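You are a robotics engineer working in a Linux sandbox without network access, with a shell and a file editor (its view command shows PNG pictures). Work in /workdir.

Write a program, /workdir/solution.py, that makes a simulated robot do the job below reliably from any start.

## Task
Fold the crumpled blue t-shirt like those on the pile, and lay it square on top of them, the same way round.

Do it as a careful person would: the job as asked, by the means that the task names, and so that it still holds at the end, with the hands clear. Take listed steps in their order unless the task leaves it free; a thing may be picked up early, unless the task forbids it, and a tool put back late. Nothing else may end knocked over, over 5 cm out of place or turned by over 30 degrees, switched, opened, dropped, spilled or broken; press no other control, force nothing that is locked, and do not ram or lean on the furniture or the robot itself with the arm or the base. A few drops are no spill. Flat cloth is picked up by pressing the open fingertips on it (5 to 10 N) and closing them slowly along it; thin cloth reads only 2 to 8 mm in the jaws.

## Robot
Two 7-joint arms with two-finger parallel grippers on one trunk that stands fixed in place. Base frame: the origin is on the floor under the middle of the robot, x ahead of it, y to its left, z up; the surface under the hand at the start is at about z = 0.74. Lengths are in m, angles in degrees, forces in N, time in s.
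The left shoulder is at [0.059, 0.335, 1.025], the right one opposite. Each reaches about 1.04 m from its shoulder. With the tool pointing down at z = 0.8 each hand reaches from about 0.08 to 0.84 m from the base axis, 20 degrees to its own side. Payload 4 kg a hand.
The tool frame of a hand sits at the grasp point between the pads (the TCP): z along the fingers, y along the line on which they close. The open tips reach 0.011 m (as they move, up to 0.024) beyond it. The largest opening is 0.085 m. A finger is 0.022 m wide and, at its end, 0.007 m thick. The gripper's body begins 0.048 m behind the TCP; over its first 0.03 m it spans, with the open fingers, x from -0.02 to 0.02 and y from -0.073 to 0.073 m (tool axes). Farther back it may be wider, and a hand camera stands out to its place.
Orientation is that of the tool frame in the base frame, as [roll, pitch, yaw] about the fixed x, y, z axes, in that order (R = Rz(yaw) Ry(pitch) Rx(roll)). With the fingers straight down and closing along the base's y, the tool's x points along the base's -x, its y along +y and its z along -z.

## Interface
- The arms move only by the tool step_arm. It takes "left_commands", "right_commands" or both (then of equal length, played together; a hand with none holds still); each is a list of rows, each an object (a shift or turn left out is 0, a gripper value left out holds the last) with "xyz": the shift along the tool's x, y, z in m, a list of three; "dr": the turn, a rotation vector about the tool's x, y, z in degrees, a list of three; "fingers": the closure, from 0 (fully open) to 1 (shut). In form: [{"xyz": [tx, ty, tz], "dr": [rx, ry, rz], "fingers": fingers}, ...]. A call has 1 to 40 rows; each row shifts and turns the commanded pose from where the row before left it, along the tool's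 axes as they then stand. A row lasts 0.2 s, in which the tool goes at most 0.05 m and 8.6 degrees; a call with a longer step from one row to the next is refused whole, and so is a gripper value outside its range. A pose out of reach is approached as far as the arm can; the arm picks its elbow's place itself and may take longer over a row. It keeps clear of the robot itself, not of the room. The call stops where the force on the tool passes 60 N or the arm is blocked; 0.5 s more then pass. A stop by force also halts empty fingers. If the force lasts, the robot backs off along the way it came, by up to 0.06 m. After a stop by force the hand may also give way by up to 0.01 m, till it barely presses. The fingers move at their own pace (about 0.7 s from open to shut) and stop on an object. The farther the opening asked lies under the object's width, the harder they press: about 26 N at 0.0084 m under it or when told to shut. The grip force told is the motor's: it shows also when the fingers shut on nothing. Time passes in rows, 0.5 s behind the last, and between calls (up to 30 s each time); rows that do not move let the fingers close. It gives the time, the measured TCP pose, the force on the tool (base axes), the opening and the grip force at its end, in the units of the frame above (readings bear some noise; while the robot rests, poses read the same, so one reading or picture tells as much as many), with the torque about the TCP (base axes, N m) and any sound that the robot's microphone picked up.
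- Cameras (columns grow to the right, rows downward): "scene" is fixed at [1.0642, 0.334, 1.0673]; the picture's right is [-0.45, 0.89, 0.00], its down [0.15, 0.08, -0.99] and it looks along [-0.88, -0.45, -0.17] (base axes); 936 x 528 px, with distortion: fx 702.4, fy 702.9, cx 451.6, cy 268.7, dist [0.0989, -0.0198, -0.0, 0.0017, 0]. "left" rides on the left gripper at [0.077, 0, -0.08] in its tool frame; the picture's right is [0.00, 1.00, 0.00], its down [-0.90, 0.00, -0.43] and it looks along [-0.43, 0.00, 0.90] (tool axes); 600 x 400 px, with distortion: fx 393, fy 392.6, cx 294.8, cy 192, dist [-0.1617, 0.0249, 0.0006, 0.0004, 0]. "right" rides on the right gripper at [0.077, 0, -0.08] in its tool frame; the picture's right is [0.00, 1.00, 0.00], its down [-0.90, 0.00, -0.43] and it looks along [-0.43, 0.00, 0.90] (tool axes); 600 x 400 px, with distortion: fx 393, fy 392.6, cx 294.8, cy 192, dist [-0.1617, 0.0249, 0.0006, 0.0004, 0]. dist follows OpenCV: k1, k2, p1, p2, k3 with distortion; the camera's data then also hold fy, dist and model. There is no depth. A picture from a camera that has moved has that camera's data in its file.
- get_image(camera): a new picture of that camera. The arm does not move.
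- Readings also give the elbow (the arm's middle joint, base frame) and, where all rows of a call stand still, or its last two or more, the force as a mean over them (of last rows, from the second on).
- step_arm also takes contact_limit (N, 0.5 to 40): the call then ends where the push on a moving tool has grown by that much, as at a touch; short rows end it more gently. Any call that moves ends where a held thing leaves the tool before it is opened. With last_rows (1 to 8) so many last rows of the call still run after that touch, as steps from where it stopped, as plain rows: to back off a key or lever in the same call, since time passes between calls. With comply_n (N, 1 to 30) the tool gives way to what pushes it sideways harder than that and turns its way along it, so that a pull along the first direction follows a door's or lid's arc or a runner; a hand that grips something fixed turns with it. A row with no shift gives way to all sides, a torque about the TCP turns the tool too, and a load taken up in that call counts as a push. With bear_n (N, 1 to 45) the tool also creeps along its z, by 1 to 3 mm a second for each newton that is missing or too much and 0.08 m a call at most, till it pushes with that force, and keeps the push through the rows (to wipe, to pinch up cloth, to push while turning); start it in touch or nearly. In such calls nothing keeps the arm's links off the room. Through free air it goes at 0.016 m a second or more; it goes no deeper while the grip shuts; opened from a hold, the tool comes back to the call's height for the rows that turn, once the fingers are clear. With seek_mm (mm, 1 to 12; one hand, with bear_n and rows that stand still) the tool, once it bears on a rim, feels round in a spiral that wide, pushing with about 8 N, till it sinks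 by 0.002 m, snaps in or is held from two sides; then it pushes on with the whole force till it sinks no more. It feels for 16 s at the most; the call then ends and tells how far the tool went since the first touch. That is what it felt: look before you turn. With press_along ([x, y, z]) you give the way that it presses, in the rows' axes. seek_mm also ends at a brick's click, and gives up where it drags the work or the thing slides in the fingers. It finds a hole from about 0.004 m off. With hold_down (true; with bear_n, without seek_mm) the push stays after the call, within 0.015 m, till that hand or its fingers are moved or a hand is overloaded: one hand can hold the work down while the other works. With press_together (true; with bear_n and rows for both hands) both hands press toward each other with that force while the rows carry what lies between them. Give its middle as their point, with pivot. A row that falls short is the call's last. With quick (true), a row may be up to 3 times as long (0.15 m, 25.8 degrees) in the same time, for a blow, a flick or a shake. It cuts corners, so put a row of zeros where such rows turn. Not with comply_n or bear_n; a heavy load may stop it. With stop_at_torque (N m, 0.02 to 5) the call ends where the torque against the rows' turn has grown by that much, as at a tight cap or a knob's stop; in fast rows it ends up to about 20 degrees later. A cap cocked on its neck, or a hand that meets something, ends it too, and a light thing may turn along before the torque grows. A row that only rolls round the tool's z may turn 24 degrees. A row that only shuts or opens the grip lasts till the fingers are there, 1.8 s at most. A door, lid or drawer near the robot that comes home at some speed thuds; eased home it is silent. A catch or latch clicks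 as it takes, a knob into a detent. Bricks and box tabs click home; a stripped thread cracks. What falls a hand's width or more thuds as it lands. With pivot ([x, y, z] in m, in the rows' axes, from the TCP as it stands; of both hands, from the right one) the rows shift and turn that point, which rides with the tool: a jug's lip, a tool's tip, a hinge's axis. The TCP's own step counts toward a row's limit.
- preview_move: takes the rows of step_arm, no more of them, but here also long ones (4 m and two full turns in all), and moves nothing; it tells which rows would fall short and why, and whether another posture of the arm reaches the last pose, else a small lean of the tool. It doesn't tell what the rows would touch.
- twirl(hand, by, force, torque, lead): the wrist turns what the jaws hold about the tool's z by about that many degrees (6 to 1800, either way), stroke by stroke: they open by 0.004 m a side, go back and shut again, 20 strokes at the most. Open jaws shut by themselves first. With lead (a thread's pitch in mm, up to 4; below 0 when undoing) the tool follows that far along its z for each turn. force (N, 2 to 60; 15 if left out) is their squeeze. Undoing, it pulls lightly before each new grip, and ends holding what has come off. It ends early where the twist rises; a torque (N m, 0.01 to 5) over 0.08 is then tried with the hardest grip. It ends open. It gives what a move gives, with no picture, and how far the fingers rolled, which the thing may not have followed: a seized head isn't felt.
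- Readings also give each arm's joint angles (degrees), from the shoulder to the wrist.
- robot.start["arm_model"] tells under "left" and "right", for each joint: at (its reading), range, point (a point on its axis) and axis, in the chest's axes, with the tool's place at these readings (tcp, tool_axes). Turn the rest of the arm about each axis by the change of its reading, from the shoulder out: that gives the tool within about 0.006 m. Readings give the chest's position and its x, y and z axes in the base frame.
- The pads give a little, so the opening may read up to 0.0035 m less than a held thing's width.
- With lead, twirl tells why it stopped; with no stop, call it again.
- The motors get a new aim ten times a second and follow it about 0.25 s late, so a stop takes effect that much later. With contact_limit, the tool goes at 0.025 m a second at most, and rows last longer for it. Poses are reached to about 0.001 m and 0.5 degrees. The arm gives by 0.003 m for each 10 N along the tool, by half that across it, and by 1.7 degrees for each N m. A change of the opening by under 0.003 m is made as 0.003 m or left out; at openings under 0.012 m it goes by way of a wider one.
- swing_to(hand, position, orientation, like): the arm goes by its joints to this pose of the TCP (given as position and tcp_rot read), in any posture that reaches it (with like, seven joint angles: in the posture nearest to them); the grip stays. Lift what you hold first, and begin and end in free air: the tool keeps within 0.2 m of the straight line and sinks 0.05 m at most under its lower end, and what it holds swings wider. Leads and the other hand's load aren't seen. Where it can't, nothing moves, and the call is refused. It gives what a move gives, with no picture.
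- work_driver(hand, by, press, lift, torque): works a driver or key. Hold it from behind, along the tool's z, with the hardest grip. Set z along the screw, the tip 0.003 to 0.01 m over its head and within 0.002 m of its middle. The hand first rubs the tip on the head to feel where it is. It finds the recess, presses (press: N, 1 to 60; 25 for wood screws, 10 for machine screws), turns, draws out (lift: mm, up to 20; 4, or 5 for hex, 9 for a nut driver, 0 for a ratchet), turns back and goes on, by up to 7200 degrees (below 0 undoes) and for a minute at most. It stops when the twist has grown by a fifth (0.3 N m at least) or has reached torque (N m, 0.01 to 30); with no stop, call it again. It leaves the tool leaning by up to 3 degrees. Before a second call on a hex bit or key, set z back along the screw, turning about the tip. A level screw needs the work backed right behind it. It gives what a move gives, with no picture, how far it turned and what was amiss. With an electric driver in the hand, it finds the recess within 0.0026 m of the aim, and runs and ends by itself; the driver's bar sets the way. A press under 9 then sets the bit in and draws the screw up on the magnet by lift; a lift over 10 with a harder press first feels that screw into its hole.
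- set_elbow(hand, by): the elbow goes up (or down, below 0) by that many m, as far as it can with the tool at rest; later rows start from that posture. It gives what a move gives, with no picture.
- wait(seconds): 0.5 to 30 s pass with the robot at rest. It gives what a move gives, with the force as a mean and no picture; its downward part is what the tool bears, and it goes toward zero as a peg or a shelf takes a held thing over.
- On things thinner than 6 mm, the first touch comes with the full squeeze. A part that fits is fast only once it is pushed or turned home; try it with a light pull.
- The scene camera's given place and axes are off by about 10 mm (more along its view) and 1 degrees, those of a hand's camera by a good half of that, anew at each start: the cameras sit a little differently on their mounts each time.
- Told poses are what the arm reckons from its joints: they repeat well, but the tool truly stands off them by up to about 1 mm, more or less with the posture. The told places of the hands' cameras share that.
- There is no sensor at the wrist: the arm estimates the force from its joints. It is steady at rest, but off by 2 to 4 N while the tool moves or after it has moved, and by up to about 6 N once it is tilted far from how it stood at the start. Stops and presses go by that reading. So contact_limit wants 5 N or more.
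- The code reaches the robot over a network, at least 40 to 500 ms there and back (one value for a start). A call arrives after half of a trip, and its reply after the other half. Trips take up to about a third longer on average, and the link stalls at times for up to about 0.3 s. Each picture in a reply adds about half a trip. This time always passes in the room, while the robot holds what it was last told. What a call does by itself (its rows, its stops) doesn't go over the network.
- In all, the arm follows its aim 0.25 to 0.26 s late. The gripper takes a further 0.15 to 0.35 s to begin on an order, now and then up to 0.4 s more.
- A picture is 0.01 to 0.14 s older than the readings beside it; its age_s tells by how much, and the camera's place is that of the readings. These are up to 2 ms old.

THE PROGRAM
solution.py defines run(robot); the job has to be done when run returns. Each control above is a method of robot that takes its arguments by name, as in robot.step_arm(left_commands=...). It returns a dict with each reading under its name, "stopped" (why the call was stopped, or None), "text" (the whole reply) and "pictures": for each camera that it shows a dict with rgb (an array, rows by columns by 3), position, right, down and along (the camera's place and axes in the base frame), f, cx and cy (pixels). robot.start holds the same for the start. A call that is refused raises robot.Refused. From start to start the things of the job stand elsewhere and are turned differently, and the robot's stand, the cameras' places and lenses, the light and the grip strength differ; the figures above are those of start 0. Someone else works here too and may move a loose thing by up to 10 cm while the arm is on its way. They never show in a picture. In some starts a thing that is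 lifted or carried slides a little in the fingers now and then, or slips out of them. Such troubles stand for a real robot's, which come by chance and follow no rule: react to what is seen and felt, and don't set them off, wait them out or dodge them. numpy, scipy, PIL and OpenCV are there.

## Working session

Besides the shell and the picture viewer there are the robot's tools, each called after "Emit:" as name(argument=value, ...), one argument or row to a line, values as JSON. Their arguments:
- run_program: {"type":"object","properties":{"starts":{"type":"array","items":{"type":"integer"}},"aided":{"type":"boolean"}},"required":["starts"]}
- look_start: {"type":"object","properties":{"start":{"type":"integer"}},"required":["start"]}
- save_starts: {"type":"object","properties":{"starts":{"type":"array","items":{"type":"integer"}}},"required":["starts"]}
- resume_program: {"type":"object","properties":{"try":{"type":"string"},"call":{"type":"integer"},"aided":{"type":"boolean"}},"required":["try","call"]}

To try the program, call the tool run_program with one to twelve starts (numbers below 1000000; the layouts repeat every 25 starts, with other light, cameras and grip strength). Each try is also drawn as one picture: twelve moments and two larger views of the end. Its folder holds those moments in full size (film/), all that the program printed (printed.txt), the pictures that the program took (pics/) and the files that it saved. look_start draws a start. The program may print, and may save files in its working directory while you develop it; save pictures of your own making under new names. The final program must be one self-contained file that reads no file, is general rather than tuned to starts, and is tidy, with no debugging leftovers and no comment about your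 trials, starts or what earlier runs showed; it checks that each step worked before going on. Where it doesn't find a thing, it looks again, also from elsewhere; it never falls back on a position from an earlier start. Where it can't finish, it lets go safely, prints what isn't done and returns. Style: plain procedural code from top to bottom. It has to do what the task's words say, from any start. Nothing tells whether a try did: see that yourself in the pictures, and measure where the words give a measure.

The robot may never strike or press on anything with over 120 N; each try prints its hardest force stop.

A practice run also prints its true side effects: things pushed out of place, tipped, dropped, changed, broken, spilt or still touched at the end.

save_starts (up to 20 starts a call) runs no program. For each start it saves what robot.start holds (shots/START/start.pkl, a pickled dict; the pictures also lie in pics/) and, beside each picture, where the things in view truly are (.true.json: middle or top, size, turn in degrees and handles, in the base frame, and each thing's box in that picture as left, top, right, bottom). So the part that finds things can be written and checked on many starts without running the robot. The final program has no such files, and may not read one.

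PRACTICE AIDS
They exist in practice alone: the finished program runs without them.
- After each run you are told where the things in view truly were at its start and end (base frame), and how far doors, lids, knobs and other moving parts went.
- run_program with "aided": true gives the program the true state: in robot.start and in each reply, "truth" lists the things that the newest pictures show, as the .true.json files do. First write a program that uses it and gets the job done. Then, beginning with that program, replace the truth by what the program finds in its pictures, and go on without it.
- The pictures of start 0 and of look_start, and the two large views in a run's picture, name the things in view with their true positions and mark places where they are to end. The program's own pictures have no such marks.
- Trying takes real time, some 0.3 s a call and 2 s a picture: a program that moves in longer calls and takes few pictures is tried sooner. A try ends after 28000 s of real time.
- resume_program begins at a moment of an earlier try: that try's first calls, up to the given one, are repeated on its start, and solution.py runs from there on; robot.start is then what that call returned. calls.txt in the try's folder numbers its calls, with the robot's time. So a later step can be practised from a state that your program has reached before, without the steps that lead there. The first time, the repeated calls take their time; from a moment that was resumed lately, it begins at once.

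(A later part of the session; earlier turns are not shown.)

View /workdir/dev/m.png

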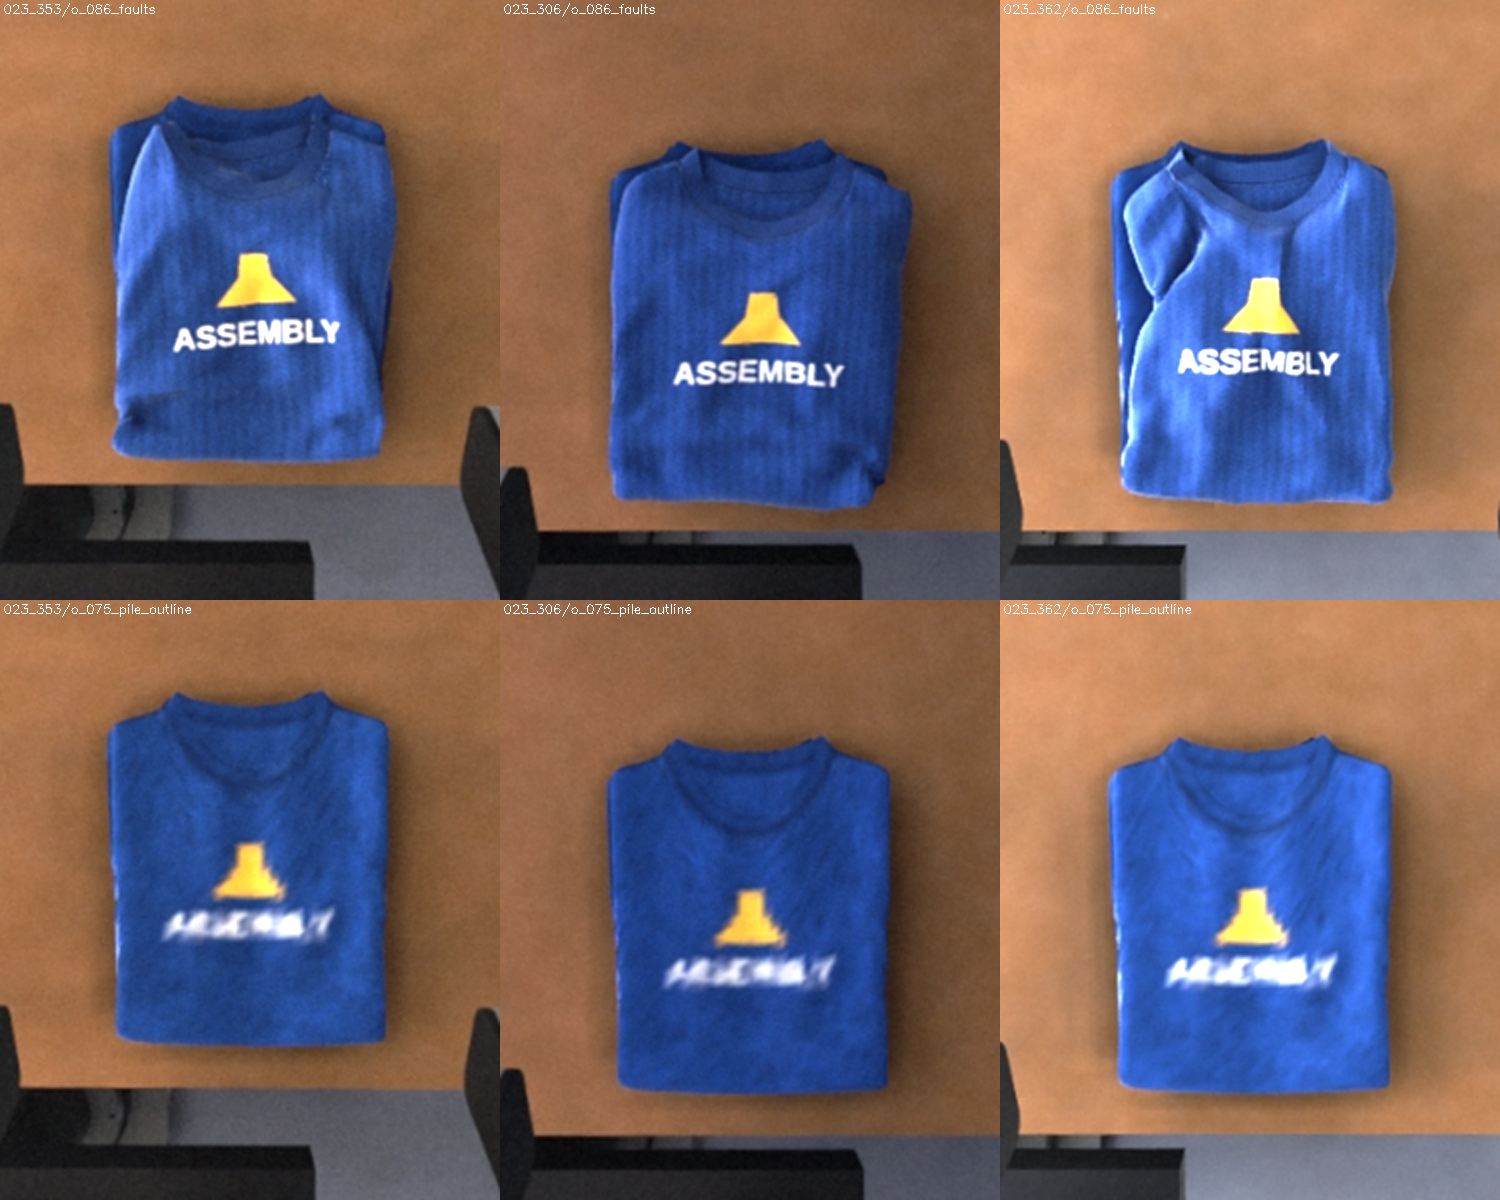

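```bash
cd /workdir; for s in 300 326 380 315; do echo == $s; grep -v '^   #' runs/023_start$s/log.txt | grep -v truth | cut -c1-170 | sed -n '5,200p'; done
```

```text
== 300
< logo_height 0.795
< pile_outline {frame: [0.535, -0.438, 0.0], length: 0.352, width: 0.282, top: 0.795, logo: (-0.006, -0.002)}
  view 11 table_edges [[0.459, -0.029, 0.742], [0.496, -0.126, 0.741], [0.623, -0.007, 0.741], [0.364, -0.054, 0.741]] [0.544, 0.011, 0.742] 0.16 0.843
< survey ({front: 0.300, back: 1.064, right: -0.852, left: 0.548}, {frame: [0.535, -0.438, 0.0], length: 0.352, width: 0.282, top: 0.795, logo: (-0.006, -0.002)})
> clear_lane t=24 call 11
< clear_lane [0.3, 0.102, -4.0]
  view 14 spread_shirt [[0.459, -0.029, 0.742], [0.496, -0.126, 0.741], [0.623, -0.007, 0.741], [0.364, -0.054, 0.741]] [0.544, 0.011, 0.742] 0.16 0.843
< hem_frame None
> take_two_tips t=34 call 14
> pinch t=38 call 15 {left: ([0.378, -0.059], -20)} [0.529, -0.027] 0.400
  view 20 take_two_tips [[0.486, 0.115, 0.76], [0.669, -0.111, 0.752], [0.453, -0.049, 0.768], [0.496, 0.393, 1.115]] [0.573, 0.202, 0.805] 0.26 1.14
> pinch t=56 call 20 {right: ([0.67, -0.088], 10)} [0.5, 0.392] 0.400
> lay_out t=63 call 22 0.450 -0.490 0.760
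< lay_out [0.362, -0.247]
  view 29 spread_shirt [[0.653, 0.04, 0.741], [0.35, -0.257, 0.756], [0.837, -0.01, 0.749], [0.365, 0.49, 0.75]] [0.7, 0.339, 0.742] 0.65 0.778
< hem_frame None
> pinch t=84 call 29 {left: ([0.376, 0.494], 0), right: ([0.821, -0.021], 0)} [0.557, 0.14] 0.400
> lay_out t=94 call 31 0.450 -0.490 0.760
< lay_out [0.361, -0.245]
  view 38 spread_shirt [[0.832, 0.337, 0.742], [0.777, -0.114, 0.742], [0.373, -0.232, 0.75], [0.375, 0.473, 0.75]] [0.482, 0.122, 0.746] 0.71 0.771
< hem_frame [0.137, 0.151, -3.797]
< body_frame [0.135, 0.12, -1.281]
> pinch t=112 call 38 {left: ([0.806, 0.314], 0), right: ([0.779, -0.099], 0)} [0.561, 0.113]
> lay_out t=125 call 40 0.640 0.660 0.472
< lay_out [0.953, -0.163]
  view 47 spread_shirt [[1.013, 0.281, 0.742], [0.972, -0.142, 0.742], [0.463, -0.152, 0.741], [0.438, 0.313, 0.741]] [0.344, 0.063, 0.742] 0.9 0.779
< hem_frame [0.327, 0.103, -4.16]
< body_frame [0.324, 0.057, 0.288]
> pinch t=145 call 47 {left: ([0.989, 0.258], 0), right: ([0.966, -0.141], 0)} [0.675, 0.063]
> lay_out t=154 call 49 0.640 0.660 0.472
< lay_out [0.958, -0.15]
  view 56 spread_shirt [[1.009, 0.273, 0.742], [0.971, -0.152, 0.742], [0.442, -0.146, 0.741], [0.453, 0.312, 0.741]] [0.345, 0.067, 0.742] 0.88 0.768
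< hem_frame None
> take_two_tips t=176 call 56
> pinch t=180 call 57 {left: ([0.989, 0.254], -20)} [0.668, 0.066] 0.400
  view 62 take_two_tips [[0.525, 0.403, 1.114], [0.521, 0.377, 0.742], [0.527, -0.126, 0.751], [0.487, 0.277, 0.741]] [0.395, 0.07, 0.742] 0.25 1.156
> pinch t=198 call 62 {right: ([0.532, -0.104], 10)} [0.5, 0.392] 0.400
> lay_out t=205 call 64 0.450 -0.490 0.760
< lay_out [0.361, -0.229]
  view 71 spread_shirt [[0.365, 0.501, 0.742], [0.661, 0.229, 0.753], [0.354, -0.231, 0.754], [0.739, 0.216, 0.753]] [0.56, -0.124, 0.742] 0.56 0.783
< hem_frame None
> take_two_tips t=225 call 71
> pinch t=230 call 72 {left: ([0.37, -0.228], -20)} [0.487, 0.122] 0.400
  view 77 take_two_tips [[0.574, -0.067, 0.742], [0.423, 0.104, 0.754], [0.49, 0.397, 1.118], [0.482, 0.121, 0.741]] [0.451, 0.419, 0.869] 0.2 1.148
> pinch t=248 call 77 {right: ([0.57, -0.046], 10)} [0.5, 0.392] 0.400
> lay_out t=258 call 79 0.450 -0.490 0.760
< lay_out [0.364, -0.248]
  view 86 spread_shirt [[0.368, -0.251, 0.742], [0.608, 0.037, 0.753], [0.314, 0.476, 0.753], [0.768, 0.093, 0.75]] [0.558, 0.41, 0.742] 0.57 0.769
< hem_frame None
> take_two_tips t=280 call 86
> pinch t=285 call 87 {left: ([0.364, -0.231], -20)} [0.495, 0.172] 0.400
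  view 92 take_two_tips [[0.523, 0.387, 1.122], [0.449, 0.229, 0.79], [0.497, -0.072, 0.749], [0.476, 0.082, 0.755]] [0.642, 0.014, 0.747] 0.21 1.143
> pinch t=302 call 92 {right: ([0.547, -0.066], 10)} [0.5, 0.392] 0.400
> lay_out t=309 call 94 0.450 -0.490 0.760
< lay_out [0.361, -0.239]
  view 101 spread_shirt [[0.374, 0.476, 0.756], [0.53, 0.164, 0.745], [0.456, -0.227, 0.743], [0.408, -0.026, 0.755]] [0.548, -0.148, 0.742] 0.29 0.788
< hem_frame None
> take_two_tips t=331 call 101
> pinch t=335 call 102 {left: ([0.36, -0.244], -20)} [0.423, 0.069] 0.400
  view 107 take_two_tips [[0.529, -0.061, 0.741], [0.48, 0.151, 0.741], [0.499, 0.322, 1.021], [0.538, 0.112, 0.75]] [0.542, 0.395, 0.93] 0.22 1.144
> pinch t=353 call 107 {right: ([0.533, -0.07], 10)} [0.5, 0.392] 0.400
> lay_out t=360 call 109 0.450 -0.490 0.760
setback a hand did not get to its place
> let_go t=372 call 112
mounts {left: [-5.232, 7.174, -12.182, 2.021, -0.91, -6.4], right: [2.622, -2.015, 5.839, 1.381, 1.721, -2.75]}
== 326
< logo_height 0.795
< pile_outline {frame: [0.486, -0.189, 0.0], length: 0.354, width: 0.284, top: 0.795, logo: (-0.006, -0.002)}
  view 11 table_edges [[0.49, 0.248, 0.742], [0.559, 0.171, 0.741], [0.637, 0.327, 0.741], [0.41, 0.193, 0.741]] [0.556, 0.316, 0.742] 0.16 0.843
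< survey ({front: 0.250, back: 1.014, right: -0.602, left: 0.798}, {frame: [0.486, -0.189, 0.0], length: 0.354, width: 0.284, top: 0.795, logo: (-0.006, -0.002)})
> clear_lane t=26 call 11
< clear_lane [0.25, 0.381, -16.0]
  view 14 spread_shirt [[0.49, 0.248, 0.742], [0.559, 0.171, 0.741], [0.637, 0.327, 0.741], [0.41, 0.193, 0.741]] [0.556, 0.316, 0.742] 0.16 0.843
< hem_frame None
> take_two_tips t=39 call 14
> pinch t=44 call 15 {left: ([0.425, 0.193], -20)} [0.558, 0.275] 0.400
  view 20 take_two_tips [[0.484, 0.421, 0.75], [0.547, 0.247, 0.742], [0.549, 0.201, 0.741], [0.453, 0.665, 1.115]] [0.511, 0.523, 0.78] 0.23 1.141
> pinch t=66 call 20 {right: ([0.539, 0.193], 10)} [0.45, 0.671] 0.400
> lay_out t=73 call 22 0.450 -0.490 0.760
< lay_out [0.315, 0.024]
  view 29 spread_shirt [[0.779, 0.616, 0.742], [0.791, 0.152, 0.742], [0.324, 0.032, 0.742], [0.304, 0.707, 0.766]] [0.455, 0.377, 0.746] 0.72 0.771
< hem_frame [0.103, 0.375, 0.747]
< body_frame [0.103, 0.377, 0.698]
> pinch t=95 call 29 {left: ([0.759, 0.595], 0), right: ([0.767, 0.175], 0)} [0.528, 0.381]
> lay_out t=105 call 31 0.640 0.660 0.472
< lay_out [0.832, -0.006]
  view 38 spread_shirt [[0.974, 0.409, 0.742], [0.846, -0.012, 0.752], [0.334, 0.13, 0.744], [0.445, 0.548, 0.761]] [0.275, 0.386, 0.742] 0.88 0.777
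< hem_frame [0.25, 0.401, -16.504]
< body_frame [0.247, 0.392, -15.825]
< unflatness 0.013
> fold_sleeve t=126 call 38 left 0.142
> pinch t=126 call 38 {left: ([0.457, 0.581], 74.175)} [0.588, 0.292]
> fold_sleeve t=146 call 45 right 0.142
> pinch t=146 call 45 {right: ([0.323, 0.107], -105.825)} [0.588, 0.292]
  view 55 fold_sides [[0.948, 0.428, 0.742], [0.806, 0.001, 0.748], [0.38, 0.298, 0.758], [0.413, 0.402, 0.775]] [0.275, 0.384, 0.742] 0.62 0.788
> fold_hem_corner t=170 call 55 left
> pinch t=170 call 55 {left: ([0.921, 0.425], 0)} [0.627, 0.289]
> fold_hem_corner t=192 call 60 right
> pinch t=192 call 60 {right: ([0.799, 0.029], 0)} [0.627, 0.289]
  view 68 fold_sides [[0.916, 0.257, 0.749], [0.889, 0.198, 0.75], [0.39, 0.284, 0.758], [0.418, 0.404, 0.775]] [0.275, 0.384, 0.742] 0.49 0.788
< strip_edges [[0.115, 0.116, 0.126, 0.131, 0.133, 0.135, 0.137, 0.135, 0.136], [0.123, 0.127, 0.131, 0.135, 0.137, 0.139, 0.138, 0.134, 0.126]]
setback the sides did not fold straight
> let_go t=215 call 68
  view 72 spread_shirt [[0.916, 0.257, 0.749], [0.889, 0.198, 0.75], [0.39, 0.284, 0.758], [0.418, 0.404, 0.775]] [0.275, 0.384, 0.742] 0.49 0.788
< hem_frame None
> take_two_tips t=222 call 72
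> pinch t=227 call 73 {left: ([0.255, 0.313], -20)} [0.593, 0.292] 0.400
  view 78 take_two_tips [[0.55, 0.187, 0.742], [0.47, 0.215, 0.755], [0.426, 0.601, 0.859], [0.525, 0.621, 0.741]] [0.461, 0.673, 1.08] 0.21 1.141
> pinch t=246 call 78 {right: ([0.528, 0.167], 10)} [0.45, 0.671] 0.400
> lay_out t=254 call 80 0.450 -0.490 0.760
< lay_out [0.314, 0.022]
  view 87 spread_shirt [[0.359, 0.026, 0.742], [0.496, 0.105, 0.755], [0.501, 0.591, 0.761], [0.643, 0.459, 0.747]] [0.369, 0.706, 0.749] 0.42 0.78
< hem_frame None
> take_two_tips t=276 call 87
> pinch t=281 call 88 {left: ([0.303, 0.028], -20)} [0.424, 0.389] 0.400
  view 93 take_two_tips [[0.506, 0.639, 1.064], [0.444, 0.62, 0.897], [0.429, 0.31, 0.741], [0.446, 0.441, 0.741]] [0.517, 0.192, 0.747] 0.22 1.14
> pinch t=299 call 93 {right: ([0.527, 0.211], 10)} [0.45, 0.671] 0.400
> lay_out t=307 call 95 0.450 -0.490 0.760
< lay_out [0.312, 0.01]
  view 102 spread_shirt [[0.367, 0.698, 0.751], [0.499, 0.636, 0.742], [0.567, 0.21, 0.757], [0.5, 0.277, 0.754]] [0.298, 0.014, 0.744] 0.45 0.776
< hem_frame None
> take_two_tips t=330 call 102
> pinch t=336 call 103 {left: ([0.307, 0.021], -20)} [0.427, 0.384] 0.400
setback a hand did not get to its place
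> let_go t=352 call 106
mounts {left: [0.924, 12.354, 6.019, -1.676, -3.333, 16.765], right: [2.179, -9.802, -19.537, 1.658, -4.01, 4.564]}
== 380
< pile_outline {frame: [0.585, -0.54, 0.0], length: 0.352, width: 0.282, top: 0.792, logo: (-0.005, -0.001)}
  view 8 table_edges [[0.539, -0.165, 0.742], [0.61, -0.239, 0.741], [0.683, -0.081, 0.741], [0.461, -0.223, 0.741]] [0.603, -0.095, 0.742] 0.16 0.843
< survey ({front: 0.350, back: 1.046, right: -0.954, left: 0.446}, {frame: [0.585, -0.54, 0.0], length: 0.352, width: 0.282, top: 0.792, logo: (-0.005, -0.001)})
> clear_lane t=25 call 8
< clear_lane [0.32, -0.0, 0.0]
  view 11 spread_shirt [[0.539, -0.165, 0.742], [0.61, -0.239, 0.741], [0.683, -0.081, 0.741], [0.461, -0.223, 0.741]] [0.603, -0.095, 0.742] 0.16 0.843
< hem_frame None
> take_two_tips t=34 call 11
> pinch t=40 call 12 {left: ([0.476, -0.217], -20)} [0.606, -0.137] 0.400
  view 17 take_two_tips [[0.569, 0.03, 0.762], [0.662, -0.127, 0.745], [0.615, -0.189, 0.742], [0.549, 0.289, 1.108]] [0.604, 0.143, 0.777] 0.24 1.136
> pinch t=61 call 17 {right: ([0.599, -0.188], 10)} [0.55, 0.29] 0.400
> lay_out t=73 call 19 0.450 -0.490 0.760
< lay_out [0.41, -0.332]
  view 26 spread_shirt [[0.873, 0.241, 0.755], [0.886, -0.201, 0.745], [0.429, -0.324, 0.75], [0.428, 0.358, 0.77]] [0.557, 0.017, 0.746] 0.71 0.77
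< hem_frame [0.203, 0.009, 1.037]
< body_frame [0.203, 0.026, 0.213]
> pinch t=94 call 26 {left: ([0.856, 0.224], 0), right: ([0.866, -0.18], 0)} [0.632, 0.026]
> lay_out t=108 call 28 0.640 0.660 0.472
< lay_out [0.992, -0.215]
  view 35 spread_shirt [[1.011, 0.219, 0.742], [1.006, -0.225, 0.742], [0.469, -0.221, 0.741], [0.467, 0.256, 0.755]] [0.348, 0.01, 0.742] 0.91 0.769
< hem_frame [0.335, 0.015, -1.29]
< body_frame [0.335, 0.016, -1.29]
< unflatness 0.013
> fold_sleeve t=130 call 35 left 0.141
> pinch t=130 call 35 {left: ([0.491, 0.272], 88.710)} [0.681, 0.007]
> fold_sleeve t=153 call 42 right 0.141
> pinch t=153 call 42 {right: ([0.479, -0.252], -91.290)} [0.681, 0.007]
  view 52 fold_sides [[0.957, 0.245, 0.742], [0.964, -0.225, 0.748], [0.452, -0.07, 0.752], [0.46, 0.059, 0.749]] [0.348, 0.011, 0.742] 0.61 0.787
> fold_hem_corner t=176 call 52 left
> pinch t=176 call 52 {left: ([0.945, 0.213], 0)} [0.714, 0.005]
> fold_hem_corner t=198 call 57 right
> pinch t=198 call 57 {right: ([0.953, -0.196], 0)} [0.714, 0.005]
  view 65 fold_sides [[1.012, 0.048, 0.754], [1.006, -0.015, 0.761], [0.471, -0.07, 0.765], [0.488, 0.063, 0.75]] [0.353, 0.016, 0.742] 0.46 0.787
< strip_edges [[0.119, 0.118, 0.116, 0.119, 0.117, 0.112, 0.11, 0.116, 0.117], [0.13, 0.128, 0.127, 0.127, 0.124, 0.12, 0.114, 0.113, 0.109]]
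setback the sides did not fold straight
> let_go t=224 call 65
  view 69 spread_shirt [[1.012, 0.048, 0.754], [1.006, -0.015, 0.761], [0.471, -0.07, 0.765], [0.488, 0.063, 0.75]] [0.353, 0.016, 0.742] 0.46 0.787
< hem_frame None
> take_two_tips t=231 call 69
> pinch t=237 call 70 {left: ([0.348, -0.058], -20)} [0.68, 0.004] 0.400
  view 75 take_two_tips [[0.63, -0.187, 0.751], [0.652, -0.129, 0.748], [0.606, 0.366, 0.862], [0.527, 0.222, 0.741]] [0.55, 0.309, 1.067] 0.19 1.14
> pinch t=258 call 75 {right: ([0.627, -0.167], 10)} [0.55, 0.29] 0.400
> lay_out t=267 call 77 0.450 -0.490 0.760
< lay_out [0.41, -0.35]
  view 84 spread_shirt [[0.398, -0.356, 0.75], [0.804, -0.149, 0.742], [0.716, 0.36, 0.752], [0.698, 0.066, 0.741]] [0.438, 0.351, 0.741] 0.62 0.767
< hem_frame None
> take_two_tips t=291 call 84
> pinch t=297 call 85 {left: ([0.413, -0.339], -20)} [0.57, 0.04] 0.400
  view 90 take_two_tips [[0.571, 0.282, 1.126], [0.551, 0.069, 0.763], [0.667, -0.097, 0.742], [0.487, -0.044, 0.768]] [0.517, -0.175, 0.763] 0.26 1.145
> pinch t=317 call 90 {right: ([0.484, -0.207], 10)} [0.55, 0.29] 0.400
> lay_out t=326 call 92 0.450 -0.490 0.760
< lay_out [0.409, -0.331]
setback the shirt does not lie flat
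> let_go t=344 call 96
mounts {left: [4.405, -11.724, 2.614, 1.01, -0.38, -4.174], right: [2.169, -6.294, 3.665, -3.116, 2.185, -4.047]}
== 315
< pile_outline {frame: [0.585, -0.69, 0.0], length: 0.356, width: 0.286, top: 0.785, logo: (-0.006, -0.004)}
  view 8 table_edges [[0.507, -0.336, 0.742], [0.585, -0.404, 0.741], [0.643, -0.24, 0.741], [0.434, -0.401, 0.741]] [0.564, -0.261, 0.742] 0.16 0.843
< survey ({front: 0.350, back: 1.036, right: -1.070, left: 0.294}, {frame: [0.585, -0.69, 0.0], length: 0.356, width: 0.286, top: 0.785, logo: (-0.006, -0.004)})
> clear_lane t=21 call 8
< clear_lane [0.32, -0.0, 0.0]
  view 11 spread_shirt [[0.507, -0.336, 0.742], [0.585, -0.404, 0.741], [0.643, -0.24, 0.741], [0.434, -0.401, 0.741]] [0.564, -0.261, 0.742] 0.16 0.843
< hem_frame None
> take_two_tips t=29 call 11
> pinch t=34 call 12 {left: ([0.446, -0.392], -20)} [0.57, -0.303] 0.400
  view 17 take_two_tips [[0.55, 0.055, 0.746], [0.684, -0.103, 0.75], [0.547, -0.182, 0.741], [0.576, 0.273, 1.092]] [0.552, 0.152, 0.778] 0.24 1.136
> pinch t=52 call 17 {right: ([0.566, -0.187], 10)} [0.55, 0.29] 0.400
> lay_out t=62 call 19 0.450 -0.490 0.760
< lay_out [0.411, -0.342]
  view 26 spread_shirt [[0.863, 0.23, 0.752], [0.854, -0.216, 0.748], [0.397, -0.335, 0.741], [0.436, 0.345, 0.753]] [0.56, -0.002, 0.746] 0.7 0.772
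< hem_frame [0.181, 0.006, -0.507]
< body_frame [0.181, -0.005, -0.002]
> pinch t=83 call 26 {left: ([0.841, 0.207], 0), right: ([0.836, -0.208], 0)} [0.615, -0.0]
> lay_out t=92 call 28 0.640 0.660 0.472
< lay_out [0.996, -0.214]
  view 35 spread_shirt [[1.011, 0.224, 0.742], [1.017, -0.21, 0.747], [0.482, -0.252, 0.741], [0.442, 0.236, 0.747]] [0.35, -0.031, 0.742] 0.92 0.774
< hem_frame None
> take_two_tips t=113 call 35
> pinch t=117 call 36 {left: ([0.985, 0.204], -20)} [0.683, -0.017] 0.400
  view 41 take_two_tips [[0.579, 0.284, 1.106], [0.575, 0.262, 0.742], [0.587, -0.257, 0.751], [0.515, 0.106, 0.749]] [0.48, -0.098, 0.742] 0.24 1.15
> pinch t=136 call 41 {right: ([0.599, -0.241], 10)} [0.55, 0.29] 0.400
> lay_out t=147 call 43 0.450 -0.490 0.760
< lay_out [0.409, -0.37]
  view 50 spread_shirt [[0.429, 0.374, 0.742], [0.701, 0.084, 0.757], [0.387, -0.361, 0.755], [0.838, 0.172, 0.747]] [0.712, -0.189, 0.742] 0.63 0.777
< hem_frame None
> take_two_tips t=167 call 50
> pinch t=172 call 51 {left: ([0.404, -0.357], -20)} [0.575, -0.0] 0.400
  view 56 take_two_tips [[0.505, -0.111, 0.742], [0.53, 0.081, 0.741], [0.553, 0.286, 1.133], [0.659, -0.11, 0.749]] [0.46, 0.148, 0.815] 0.2 1.151
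> pinch t=191 call 56 {right: ([0.511, -0.139], 10)} [0.55, 0.29] 0.400
> lay_out t=198 call 58 0.450 -0.490 0.760
< lay_out [0.41, -0.355]
  view 65 spread_shirt [[0.417, -0.362, 0.742], [0.709, -0.055, 0.741], [0.394, 0.36, 0.761], [0.829, -0.158, 0.751]] [0.704, 0.191, 0.742] 0.61 0.779
< hem_frame None
> take_two_tips t=220 call 65
> pinch t=225 call 66 {left: ([0.402, -0.358], -20)} [0.573, 0.007] 0.400
  view 71 take_two_tips [[0.573, 0.277, 1.106], [0.585, 0.168, 0.742], [0.514, -0.23, 0.758], [0.581, 0.103, 0.776]] [0.653, -0.013, 0.758] 0.22 1.141
> pinch t=247 call 71 {right: ([0.505, -0.228], 10)} [0.55, 0.29] 0.400
> lay_out t=254 call 73 0.450 -0.490 0.760
< lay_out [0.411, -0.36]
  view 80 spread_shirt [[0.429, 0.348, 0.75], [0.704, 0.077, 0.757], [0.41, -0.36, 0.747], [0.816, 0.208, 0.747]] [0.72, -0.159, 0.742] 0.62 0.775
< hem_frame None
> take_two_tips t=276 call 80
> pinch t=280 call 81 {left: ([0.411, -0.354], -20)} [0.573, 0.01] 0.400
  view 86 take_two_tips [[0.549, -0.154, 0.742], [0.556, 0.069, 0.741], [0.558, 0.287, 1.122], [0.659, -0.066, 0.741]] [0.567, 0.279, 0.751] 0.23 1.145
> pinch t=299 call 86 {right: ([0.514, -0.162], 10)} [0.55, 0.29] 0.400
> lay_out t=310 call 88 0.450 -0.490 0.760
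< lay_out [0.409, -0.361]
  view 95 spread_shirt [[0.443, -0.382, 0.742], [0.714, -0.05, 0.742], [0.395, 0.355, 0.75], [0.823, -0.173, 0.747]] [0.708, 0.18, 0.742] 0.62 0.776
< hem_frame None
> take_two_tips t=332 call 95
> pinch t=337 call 96 {left: ([0.41, -0.37], -20)} [0.57, 0.002] 0.400
  view 101 take_two_tips [[0.597, 0.271, 1.112], [0.582, 0.209, 0.742], [0.519, -0.216, 0.744], [0.581, 0.117, 0.741]] [0.592, -0.022, 0.742] 0.23 1.148
> pinch t=359 call 101 {right: ([0.51, -0.217], 10)} [0.55, 0.29] 0.400
> lay_out t=366 call 103 0.450 -0.490 0.760
< lay_out [0.413, -0.37]
setback the shirt does not lie flat
> let_go t=386 call 107
mounts {left: [-4.963, -5.38, -0.16, 4.173, 7.294, -3.979], right: [2.324, 9.174, -1.719, -3.079, 2.924, 2.068]}
```

```bash
cd /workdir; for s in 335 389 341 369 395; do echo == $s; grep -v '^   #' runs/023_start$s/log.txt | grep -v -e truth -e '^> lay_out' -e '^< lay_out' -e '^> pinch' -e 'take_two_tips t=' | cut -c1-150 | sed -n '4,60p'; done
```

```text
== 335
< logo_height 0.793
< pile_outline {frame: [0.435, 0.062, 0.0], length: 0.352, width: 0.282, top: 0.793, logo: (-0.005, -0.002)}
  view 8 table_edges [[0.474, 0.466, 0.742], [0.505, 0.367, 0.741], [0.64, 0.477, 0.741], [0.378, 0.448, 0.741]] [0.562, 0.5, 0.742] 0.16 0.843
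< survey ({front: 0.202, back: 0.962, right: -0.350, left: 1.046}, {frame: [0.435, 0.062, 0.0], length: 0.352, width: 0.282, top: 0.793, logo: (-0.005
> clear_lane t=22 call 8
> slide_pile t=22 call 8 -0.138
< pile_outline {frame: [0.424, -0.105, -1.79], length: 0.352, width: 0.315, top: 0.793, logo: (-0.005, -0.016)}
< clear_lane [0.202, 0.465, -16.0]
  view 16 spread_shirt [[0.474, 0.466, 0.742], [0.505, 0.367, 0.741], [0.64, 0.477, 0.741], [0.378, 0.448, 0.741]] [0.562, 0.5, 0.742] 0.16 0.843
< hem_frame None
  view 22 take_two_tips [[0.483, 0.498, 0.775], [0.487, 0.344, 0.746], [0.514, 0.34, 0.741], [0.4, 0.759, 1.111]] [0.496, 0.655, 0.763] 0.22 1.134
  view 31 spread_shirt [[0.75, 0.696, 0.742], [0.749, 0.235, 0.745], [0.288, 0.117, 0.741], [0.245, 0.789, 0.753]] [0.425, 0.453, 0.763] 0.71 0.773
< hem_frame [0.067, 0.463, 0.0]
< body_frame [0.067, 0.452, 0.657]
  view 40 spread_shirt [[0.938, 0.495, 0.748], [0.753, 0.084, 0.742], [0.259, 0.227, 0.764], [0.421, 0.667, 0.757]] [0.224, 0.478, 0.742] 0.89 0.785
< hem_frame None
  view 46 take_two_tips [[0.432, 0.593, 0.777], [0.403, 0.747, 1.103], [0.4, 0.508, 0.763], [0.519, 0.291, 0.749]] [0.273, 0.451, 0.761] 0.27 1.144
  view 55 spread_shirt [[0.478, 0.579, 0.744], [0.23, 0.786, 0.768], [0.692, 0.61, 0.75], [0.241, 0.103, 0.764]] [0.562, 0.272, 0.742] 0.61 0.794
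< hem_frame None
  view 61 take_two_tips [[0.419, 0.557, 0.742], [0.397, 0.336, 0.743], [0.518, 0.316, 0.756], [0.401, 0.755, 1.138]] [0.349, 0.627, 0.812] 0.19 1.147
  view 70 spread_shirt [[0.762, 0.7, 0.753], [0.711, 0.249, 0.741], [0.252, 0.115, 0.753], [0.236, 0.789, 0.763]] [0.348, 0.456, 0.742] 0.75 0.777
< hem_frame [0.071, 0.519, -3.797]
< body_frame [0.065, 0.423, 4.774]
  view 79 spread_shirt [[0.933, 0.5, 0.749], [0.762, 0.089, 0.752], [0.3, 0.174, 0.747], [0.388, 0.639, 0.752]] [0.234, 0.397, 0.742] 0.88 0.779
< hem_frame [0.212, 0.503, -18.273]
< body_frame [0.182, 0.41, -11.219]
  view 88 spread_shirt [[0.928, 0.484, 0.742], [0.777, 0.099, 0.75], [0.338, 0.165, 0.746], [0.397, 0.624, 0.757]] [0.241, 0.356, 0.742] 0.82 0.779
< hem_frame None
  view 94 take_two_tips [[0.47, 0.688, 0.762], [0.379, 0.765, 1.106], [0.345, 0.597, 0.773], [0.5, 0.464, 0.755]] [0.291, 0.491, 0.766] 0.22 1.141
setback the shirt does not lie flat
> let_go t=370 call 100
> slide_pile t=372 call 101 0.062
< pile_outline None
< pile_outline None
< pile_outline None
< pile_outline None
< pile_outline None
Traceback (most recent call last):
  File "solution.py", line 902, in run
    _run(_Proxy(robot))
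    ~~~~^^^^^^^^^^^^^^^
  File "solution.py", line 821, in run
    refind_pile(robot, pile)
    ~~~~~~~~~~~^^^^^^^^^^^^^
  File "solution.py", line 427, in refind_pile
    raise Setback("the pile is not to be seen")
<run_path>.Setback: the pile is not to be seen
== 389
< logo_height 0.792
< pile_outline {frame: [0.484, -0.088, 0.0], length: 0.354, width: 0.286, top: 0.792, logo: (-0.005, -0.001)}
  view 8 table_edges [[0.501, 0.283, 0.742], [0.593, 0.235, 0.741], [0.61, 0.408, 0.741], [0.446, 0.202, 0.741]] [0.539, 0.37, 0.742] 0.16 0.843
< survey ({front: 0.250, back: 1.010, right: -0.496, left: 0.894}, {frame: [0.484, -0.088, 0.0], length: 0.354, width: 0.286, top: 0.792, logo: (-0.00
> clear_lane t=23 call 8
> slide_pile t=23 call 8 -0.288
< pile_outline {frame: [0.481, -0.265, -1.332], length: 0.355, width: 0.295, top: 0.792, logo: (-0.005, -0.005)}
< clear_lane [0.25, 0.305, -16.0]
  view 16 spread_shirt [[0.501, 0.283, 0.742], [0.593, 0.235, 0.741], [0.61, 0.408, 0.741], [0.446, 0.202, 0.741]] [0.539, 0.37, 0.742] 0.16 0.843
< hem_frame None
  view 22 take_two_tips [[0.437, 0.385, 0.744], [0.46, 0.156, 0.742], [0.525, 0.235, 0.741], [0.452, 0.596, 1.117]] [0.496, 0.506, 0.771] 0.24 1.144
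  view 31 spread_shirt [[0.625, 0.259, 0.744], [0.305, -0.074, 0.742], [0.755, 0.169, 0.751], [0.305, 0.657, 0.748]] [0.642, 0.524, 0.742] 0.62 0.771
< hem_frame None
  view 37 take_two_tips [[0.5, 0.367, 0.756], [0.411, 0.125, 0.756], [0.557, 0.213, 0.742], [0.461, 0.606, 1.115]] [0.502, 0.545, 0.777] 0.26 1.136
  view 46 spread_shirt [[0.619, 0.268, 0.743], [0.312, -0.081, 0.75], [0.708, 0.135, 0.755], [0.321, 0.675, 0.748]] [0.631, 0.491, 0.742] 0.6 0.771
< hem_frame None
  view 55 spread_shirt [[0.769, 0.579, 0.755], [0.783, 0.129, 0.741], [0.325, -0.026, 0.754], [0.361, 0.642, 0.757]] [0.436, 0.309, 0.751] 0.72 0.784
< hem_frame [0.097, 0.317, 3.026]
< body_frame [0.094, 0.372, -2.818]
  view 64 spread_shirt [[0.985, 0.333, 0.746], [0.831, -0.093, 0.742], [0.332, 0.042, 0.741], [0.45, 0.492, 0.741]] [0.275, 0.286, 0.745] 0.91 0.773
< hem_frame [0.269, 0.329, -18.113]
< body_frame [0.259, 0.297, -16.037]
< unflatness 0.018
> fold_sleeve t=228 call 64 left 0.143
> fold_sleeve t=248 call 71 right 0.143
  view 81 fold_sides [[0.942, 0.345, 0.742], [0.798, -0.099, 0.746], [0.396, 0.239, 0.749], [0.4, 0.282, 0.75]] [0.275, 0.286, 0.746] 0.6 0.782
> fold_hem_corner t=270 call 81 left
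> fold_hem_corner t=286 call 86 right
  view 94 fold_sides [[0.921, 0.138, 0.769], [0.911, 0.089, 0.756], [0.413, 0.231, 0.751], [0.401, 0.283, 0.75]] [0.278, 0.275, 0.742] 0.44 0.785
< strip_edges [[0.123, 0.125, 0.127, 0.13, 0.129, 0.128, 0.129, 0.124, 0.127], [0.125, 0.122, 0.117, 0.109, 0.102, 0.102, 0.094, 0.083, 0.08]]
setback the sides did not fold straight
> let_go t=308 call 94
  view 98 spread_shirt [[0.921, 0.138, 0.769], [0.911, 0.089, 0.756], [0.413, 0.231, 0.751], [0.401, 0.283, 0.75]] [0.278, 0.275, 0.742] 0.44 0.785
< hem_frame None
  view 104 take_two_tips [[0.531, 0.455, 0.797], [0.463, 0.59, 1.136], [0.386, 0.412, 0.771], [0.523, 0.178, 0.756]] [0.403, 0.262, 0.76] 0.22 1.162
setback the shirt does not lie flat
> let_go t=371 call 110
> slide_pile t=373 call 111 -0.088
< pile_outline None
< pile_outline None
< pile_outline None
< pile_outline None
< pile_outline None
Traceback (most recent call last):
  File "solution.py", line 902, in run
    _run(_Proxy(robot))
    ~~~~^^^^^^^^^^^^^^^
  File "solution.py", line 821, in run
    refind_pile(robot, pile)
    ~~~~~~~~~~~^^^^^^^^^^^^^
  File "solution.py", line 427, in refind_pile
    raise Setback("the pile is not to be seen")
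<run_path>.Setback: the pile is not to be seen
== 341
< logo_height 0.793
< pile_outline {frame: [0.585, -0.288, 0.0], length: 0.352, width: 0.282, top: 0.793, logo: (-0.005, -0.001)}
  view 8 table_edges [[0.54, 0.072, 0.742], [0.633, 0.029, 0.741], [0.643, 0.202, 0.741], [0.488, -0.01, 0.741]] [0.573, 0.161, 0.742] 0.16 0.843
< survey ({front: 0.350, back: 1.050, right: -0.700, left: 0.698}, {frame: [0.585, -0.288, 0.0], length: 0.352, width: 0.282, top: 0.793, logo: (-0.00
> clear_lane t=24 call 8
> slide_pile t=24 call 8 -0.488
< pile_outline {frame: [0.584, -0.471, -1.123], length: 0.353, width: 0.292, top: 0.793, logo: (-0.004, -0.002)}
< clear_lane [0.32, 0.069, -4.0]
  view 16 spread_shirt [[0.54, 0.072, 0.742], [0.633, 0.029, 0.741], [0.643, 0.202, 0.741], [0.488, -0.01, 0.741]] [0.573, 0.161, 0.742] 0.16 0.843
< hem_frame None
  view 22 take_two_tips [[0.514, 0.157, 0.753], [0.547, -0.107, 0.742], [0.608, 0.009, 0.741], [0.552, 0.352, 1.12]] [0.567, 0.31, 0.757] 0.26 1.142
  view 31 spread_shirt [[0.712, 0.031, 0.749], [0.416, -0.289, 0.743], [0.846, -0.058, 0.752], [0.408, 0.432, 0.751]] [0.741, 0.296, 0.742] 0.63 0.767
< hem_frame None
  view 40 spread_shirt [[0.902, 0.303, 0.745], [0.846, -0.114, 0.741], [0.422, -0.261, 0.751], [0.421, 0.429, 0.763]] [0.547, 0.086, 0.746] 0.72 0.773
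< hem_frame [0.221, 0.153, -5.609]
< body_frame [0.215, 0.09, -0.306]
  view 49 spread_shirt [[1.031, 0.229, 0.747], [1.014, -0.203, 0.742], [0.506, -0.198, 0.745], [0.466, 0.276, 0.744]] [0.371, 0.001, 0.742] 0.89 0.776
< hem_frame [0.346, 0.042, -2.27]
< body_frame [0.344, 0.009, 0.518]
  view 58 spread_shirt [[1.031, 0.235, 0.753], [0.984, -0.197, 0.742], [0.459, -0.168, 0.741], [0.49, 0.287, 0.754]] [0.358, 0.044, 0.742] 0.88 0.767
< hem_frame None
  view 64 take_two_tips [[0.597, 0.354, 1.121], [0.547, 0.315, 0.742], [0.568, -0.171, 0.749], [0.558, 0.256, 0.752]] [0.499, 0.011, 0.742] 0.25 1.157
  view 73 spread_shirt [[0.429, 0.487, 0.758], [0.702, 0.17, 0.748], [0.4, -0.278, 0.755], [0.816, 0.284, 0.747]] [0.712, -0.082, 0.742] 0.62 0.777
< hem_frame None
  view 79 take_two_tips [[0.634, -0.089, 0.742], [0.67, 0.067, 0.764], [0.543, 0.36, 1.129], [0.577, -0.105, 0.748]] [0.511, 0.253, 0.793] 0.21 1.147
  view 88 spread_shirt [[0.892, -0.14, 0.744], [0.893, 0.302, 0.75], [0.379, 0.426, 0.755], [0.388, -0.234, 0.747]] [0.516, 0.107, 0.751] 0.73 0.769
< hem_frame [0.223, 0.088, 0.264]
< body_frame [0.223, 0.101, 0.082]
setback the shirt does not lie flat
> let_go t=353 call 94
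> slide_pile t=355 call 95 -0.288
< pile_outline None
< pile_outline None
< pile_outline None
< pile_outline None
< pile_outline None
Traceback (most recent call last):
  File "solution.py", line 902, in run
    _run(_Proxy(robot))
    ~~~~^^^^^^^^^^^^^^^
  File "solution.py", line 821, in run
    refind_pile(robot, pile)
    ~~~~~~~~~~~^^^^^^^^^^^^^
  File "solution.py", line 427, in refind_pile
    raise Setback("the pile is not to be seen")
<run_path>.Setback: the pile is not to be seen
== 369
< logo_height 0.795
< pile_outline {frame: [0.585, -0.639, 1.432], length: 0.352, width: 0.282, top: 0.795, logo: (-0.005, 0.000)}
  view 8 table_edges [[0.548, -0.182, 0.742], [0.625, -0.25, 0.741], [0.683, -0.086, 0.741], [0.475, -0.247, 0.741]] [0.604, -0.106, 0.742] 0.16 0.843
< survey ({front: 0.352, back: 1.046, right: -1.042, left: 0.346}, {frame: [0.585, -0.639, 1.432], length: 0.352, width: 0.282, top: 0.795, logo: (-0.
> clear_lane t=24 call 8
< clear_lane [0.322, -0.009, 0.0]
  view 11 spread_shirt [[0.548, -0.182, 0.742], [0.625, -0.25, 0.741], [0.683, -0.086, 0.741], [0.475, -0.247, 0.741]] [0.604, -0.106, 0.742] 0.16 0.8
< hem_frame None
  view 17 take_two_tips [[0.558, -0.02, 0.782], [0.649, -0.139, 0.749], [0.599, -0.199, 0.741], [0.549, 0.277, 1.111]] [0.62, 0.153, 0.765] 0.22 1.134
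  view 26 spread_shirt [[0.874, 0.219, 0.744], [0.884, -0.239, 0.75], [0.425, -0.349, 0.745], [0.434, 0.332, 0.768]] [0.568, -0.009, 0.746] 0.71 0.77
< hem_frame [0.201, -0.014, 0.503]
< body_frame [0.201, -0.009, 0.295]
  view 35 spread_shirt [[1.011, 0.215, 0.742], [1.009, -0.243, 0.742], [0.494, -0.252, 0.741], [0.458, 0.255, 0.747]] [0.356, -0.013, 0.742] 0.92 0.77
< hem_frame [0.333, 0.007, -1.528]
< body_frame [0.333, -0.008, -0.116]
< unflatness 0.008
> fold_sleeve t=123 call 35 left 0.141
> fold_sleeve t=144 call 42 right 0.141
  view 52 fold_sides [[0.971, 0.21, 0.742], [0.985, -0.247, 0.742], [0.495, -0.057, 0.761], [0.455, 0.027, 0.753]] [0.356, -0.011, 0.742] 0.61 0.778
> fold_hem_corner t=167 call 52 left
> fold_hem_corner t=186 call 57 right
  view 65 fold_sides [[1.001, 0.027, 0.751], [1.003, -0.041, 0.757], [0.498, -0.059, 0.761], [0.459, 0.027, 0.753]] [0.356, -0.011, 0.742] 0.5 0.776
< strip_edges [[0.136, 0.137, 0.137, 0.139, 0.137, 0.133, 0.129, 0.129, 0.124], [0.138, 0.137, 0.137, 0.133, 0.129, 0.123, 0.119, 0.111, 0.102]]
> fold_in_half t=208 call 65
< pile_outline {frame: [0.587, -0.638, 0.0], length: 0.352, width: 0.282, top: 0.795, logo: (-0.006, -0.001)}
> slide_pile t=232 call 72 -0.383
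< pile_outline {frame: [0.586, -0.447, -0.477], length: 0.354, width: 0.362, top: 0.795, logo: (-0.004, 0.044)}
< pile_outline {frame: [0.587, -0.447, -0.895], length: 0.353, width: 0.364, top: 0.795, logo: (-0.006, 0.044)}
< pile_outline {frame: [0.584, -0.441, -1.762], length: 0.352, width: 0.361, top: 0.795, logo: (-0.004, 0.038)}
< pile_outline None
< pile_outline {frame: [0.584, -0.446, -1.762], length: 0.352, width: 0.367, top: 0.795, logo: (-0.004, 0.043)}
setback the pile is not to be seen
> let_go t=262 call 89
  view 93 spread_shirt [[0.42, 0.043, 0.785], [0.375, -0.04, 0.767], [0.482, -0.061, 0.751], [0.458, 0.028, 0.749]] [0.356, -0.011, 0.742] 0.26 0.796
< hem_frame None
  view 99 take_two_tips [[0.516, 0.315, 0.836], [0.517, 0.135, 0.742], [0.597, 0.062, 0.748], [0.497, 0.274, 0.884]] [0.509, 0.297, 0.781] 0.14 1.141
  view 108 spread_shirt [[0.676, 0.503, 0.764], [0.82, 0.22, 0.744], [0.434, -0.075, 0.747], [0.646, 0.391, 0.745]] [0.662, 0.206, 0.746] 0.44 0.787
< hem_frame None
  view 114 take_two_tips [[0.559, 0.276, 1.142], [0.532, 0.27, 0.742], [0.588, -0.169, 0.741], [0.557, -0.064, 0.76]] [0.554, -0.188, 0.777] 0.2 1.143
setback the shirt does not lie flat
> let_go t=383 call 120
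> slide_pile t=385 call 121 -0.639
< pile_outline {frame: [0.588, -0.634, -0.868], length: 0.351, width: 0.314, top: 0.795, logo: (-0.005, 0.018)}
< faults (0.011, [-0.0, 0.017], 0.207)
mounts {left: [-1.3, 0.241, 0.507, -3.251, -0.69, -8.117], right: [5.634, 4.14, -5.052, -5.706, -4.283, 1.093]}
== 395
  view 8 survey [[0.402, -0.344, 0.742], [0.444, -0.438, 0.741], [0.565, -0.312, 0.741], [0.308, -0.373, 0.741]] [0.484, -0.299, 0.742] 0.16 0.843
< logo_height None
  view 14 survey [[0.402, -0.344, 0.742], [0.444, -0.438, 0.741], [0.565, -0.312, 0.741], [0.308, -0.373, 0.741]] [0.484, -0.299, 0.742] 0.16 0.843
  view 17 survey [[0.402, -0.344, 0.742], [0.444, -0.438, 0.741], [0.565, -0.312, 0.741], [0.308, -0.373, 0.741]] [0.484, -0.299, 0.742] 0.16 0.843
Traceback (most recent call last):
  File "solution.py", line 902, in run
    _run(_Proxy(robot))
    ~~~~^^^^^^^^^^^^^^^
  File "solution.py", line 809, in run
    table, pile = survey(robot)
                  ~~~~~~^^^^^^^
  File "solution.py", line 866, in g
    r = f(*a, **k)
  File "solution.py", line 476, in survey
    raise Setback("the pile is not to be seen")
<run_path>.Setback: the pile is not to be seen
```

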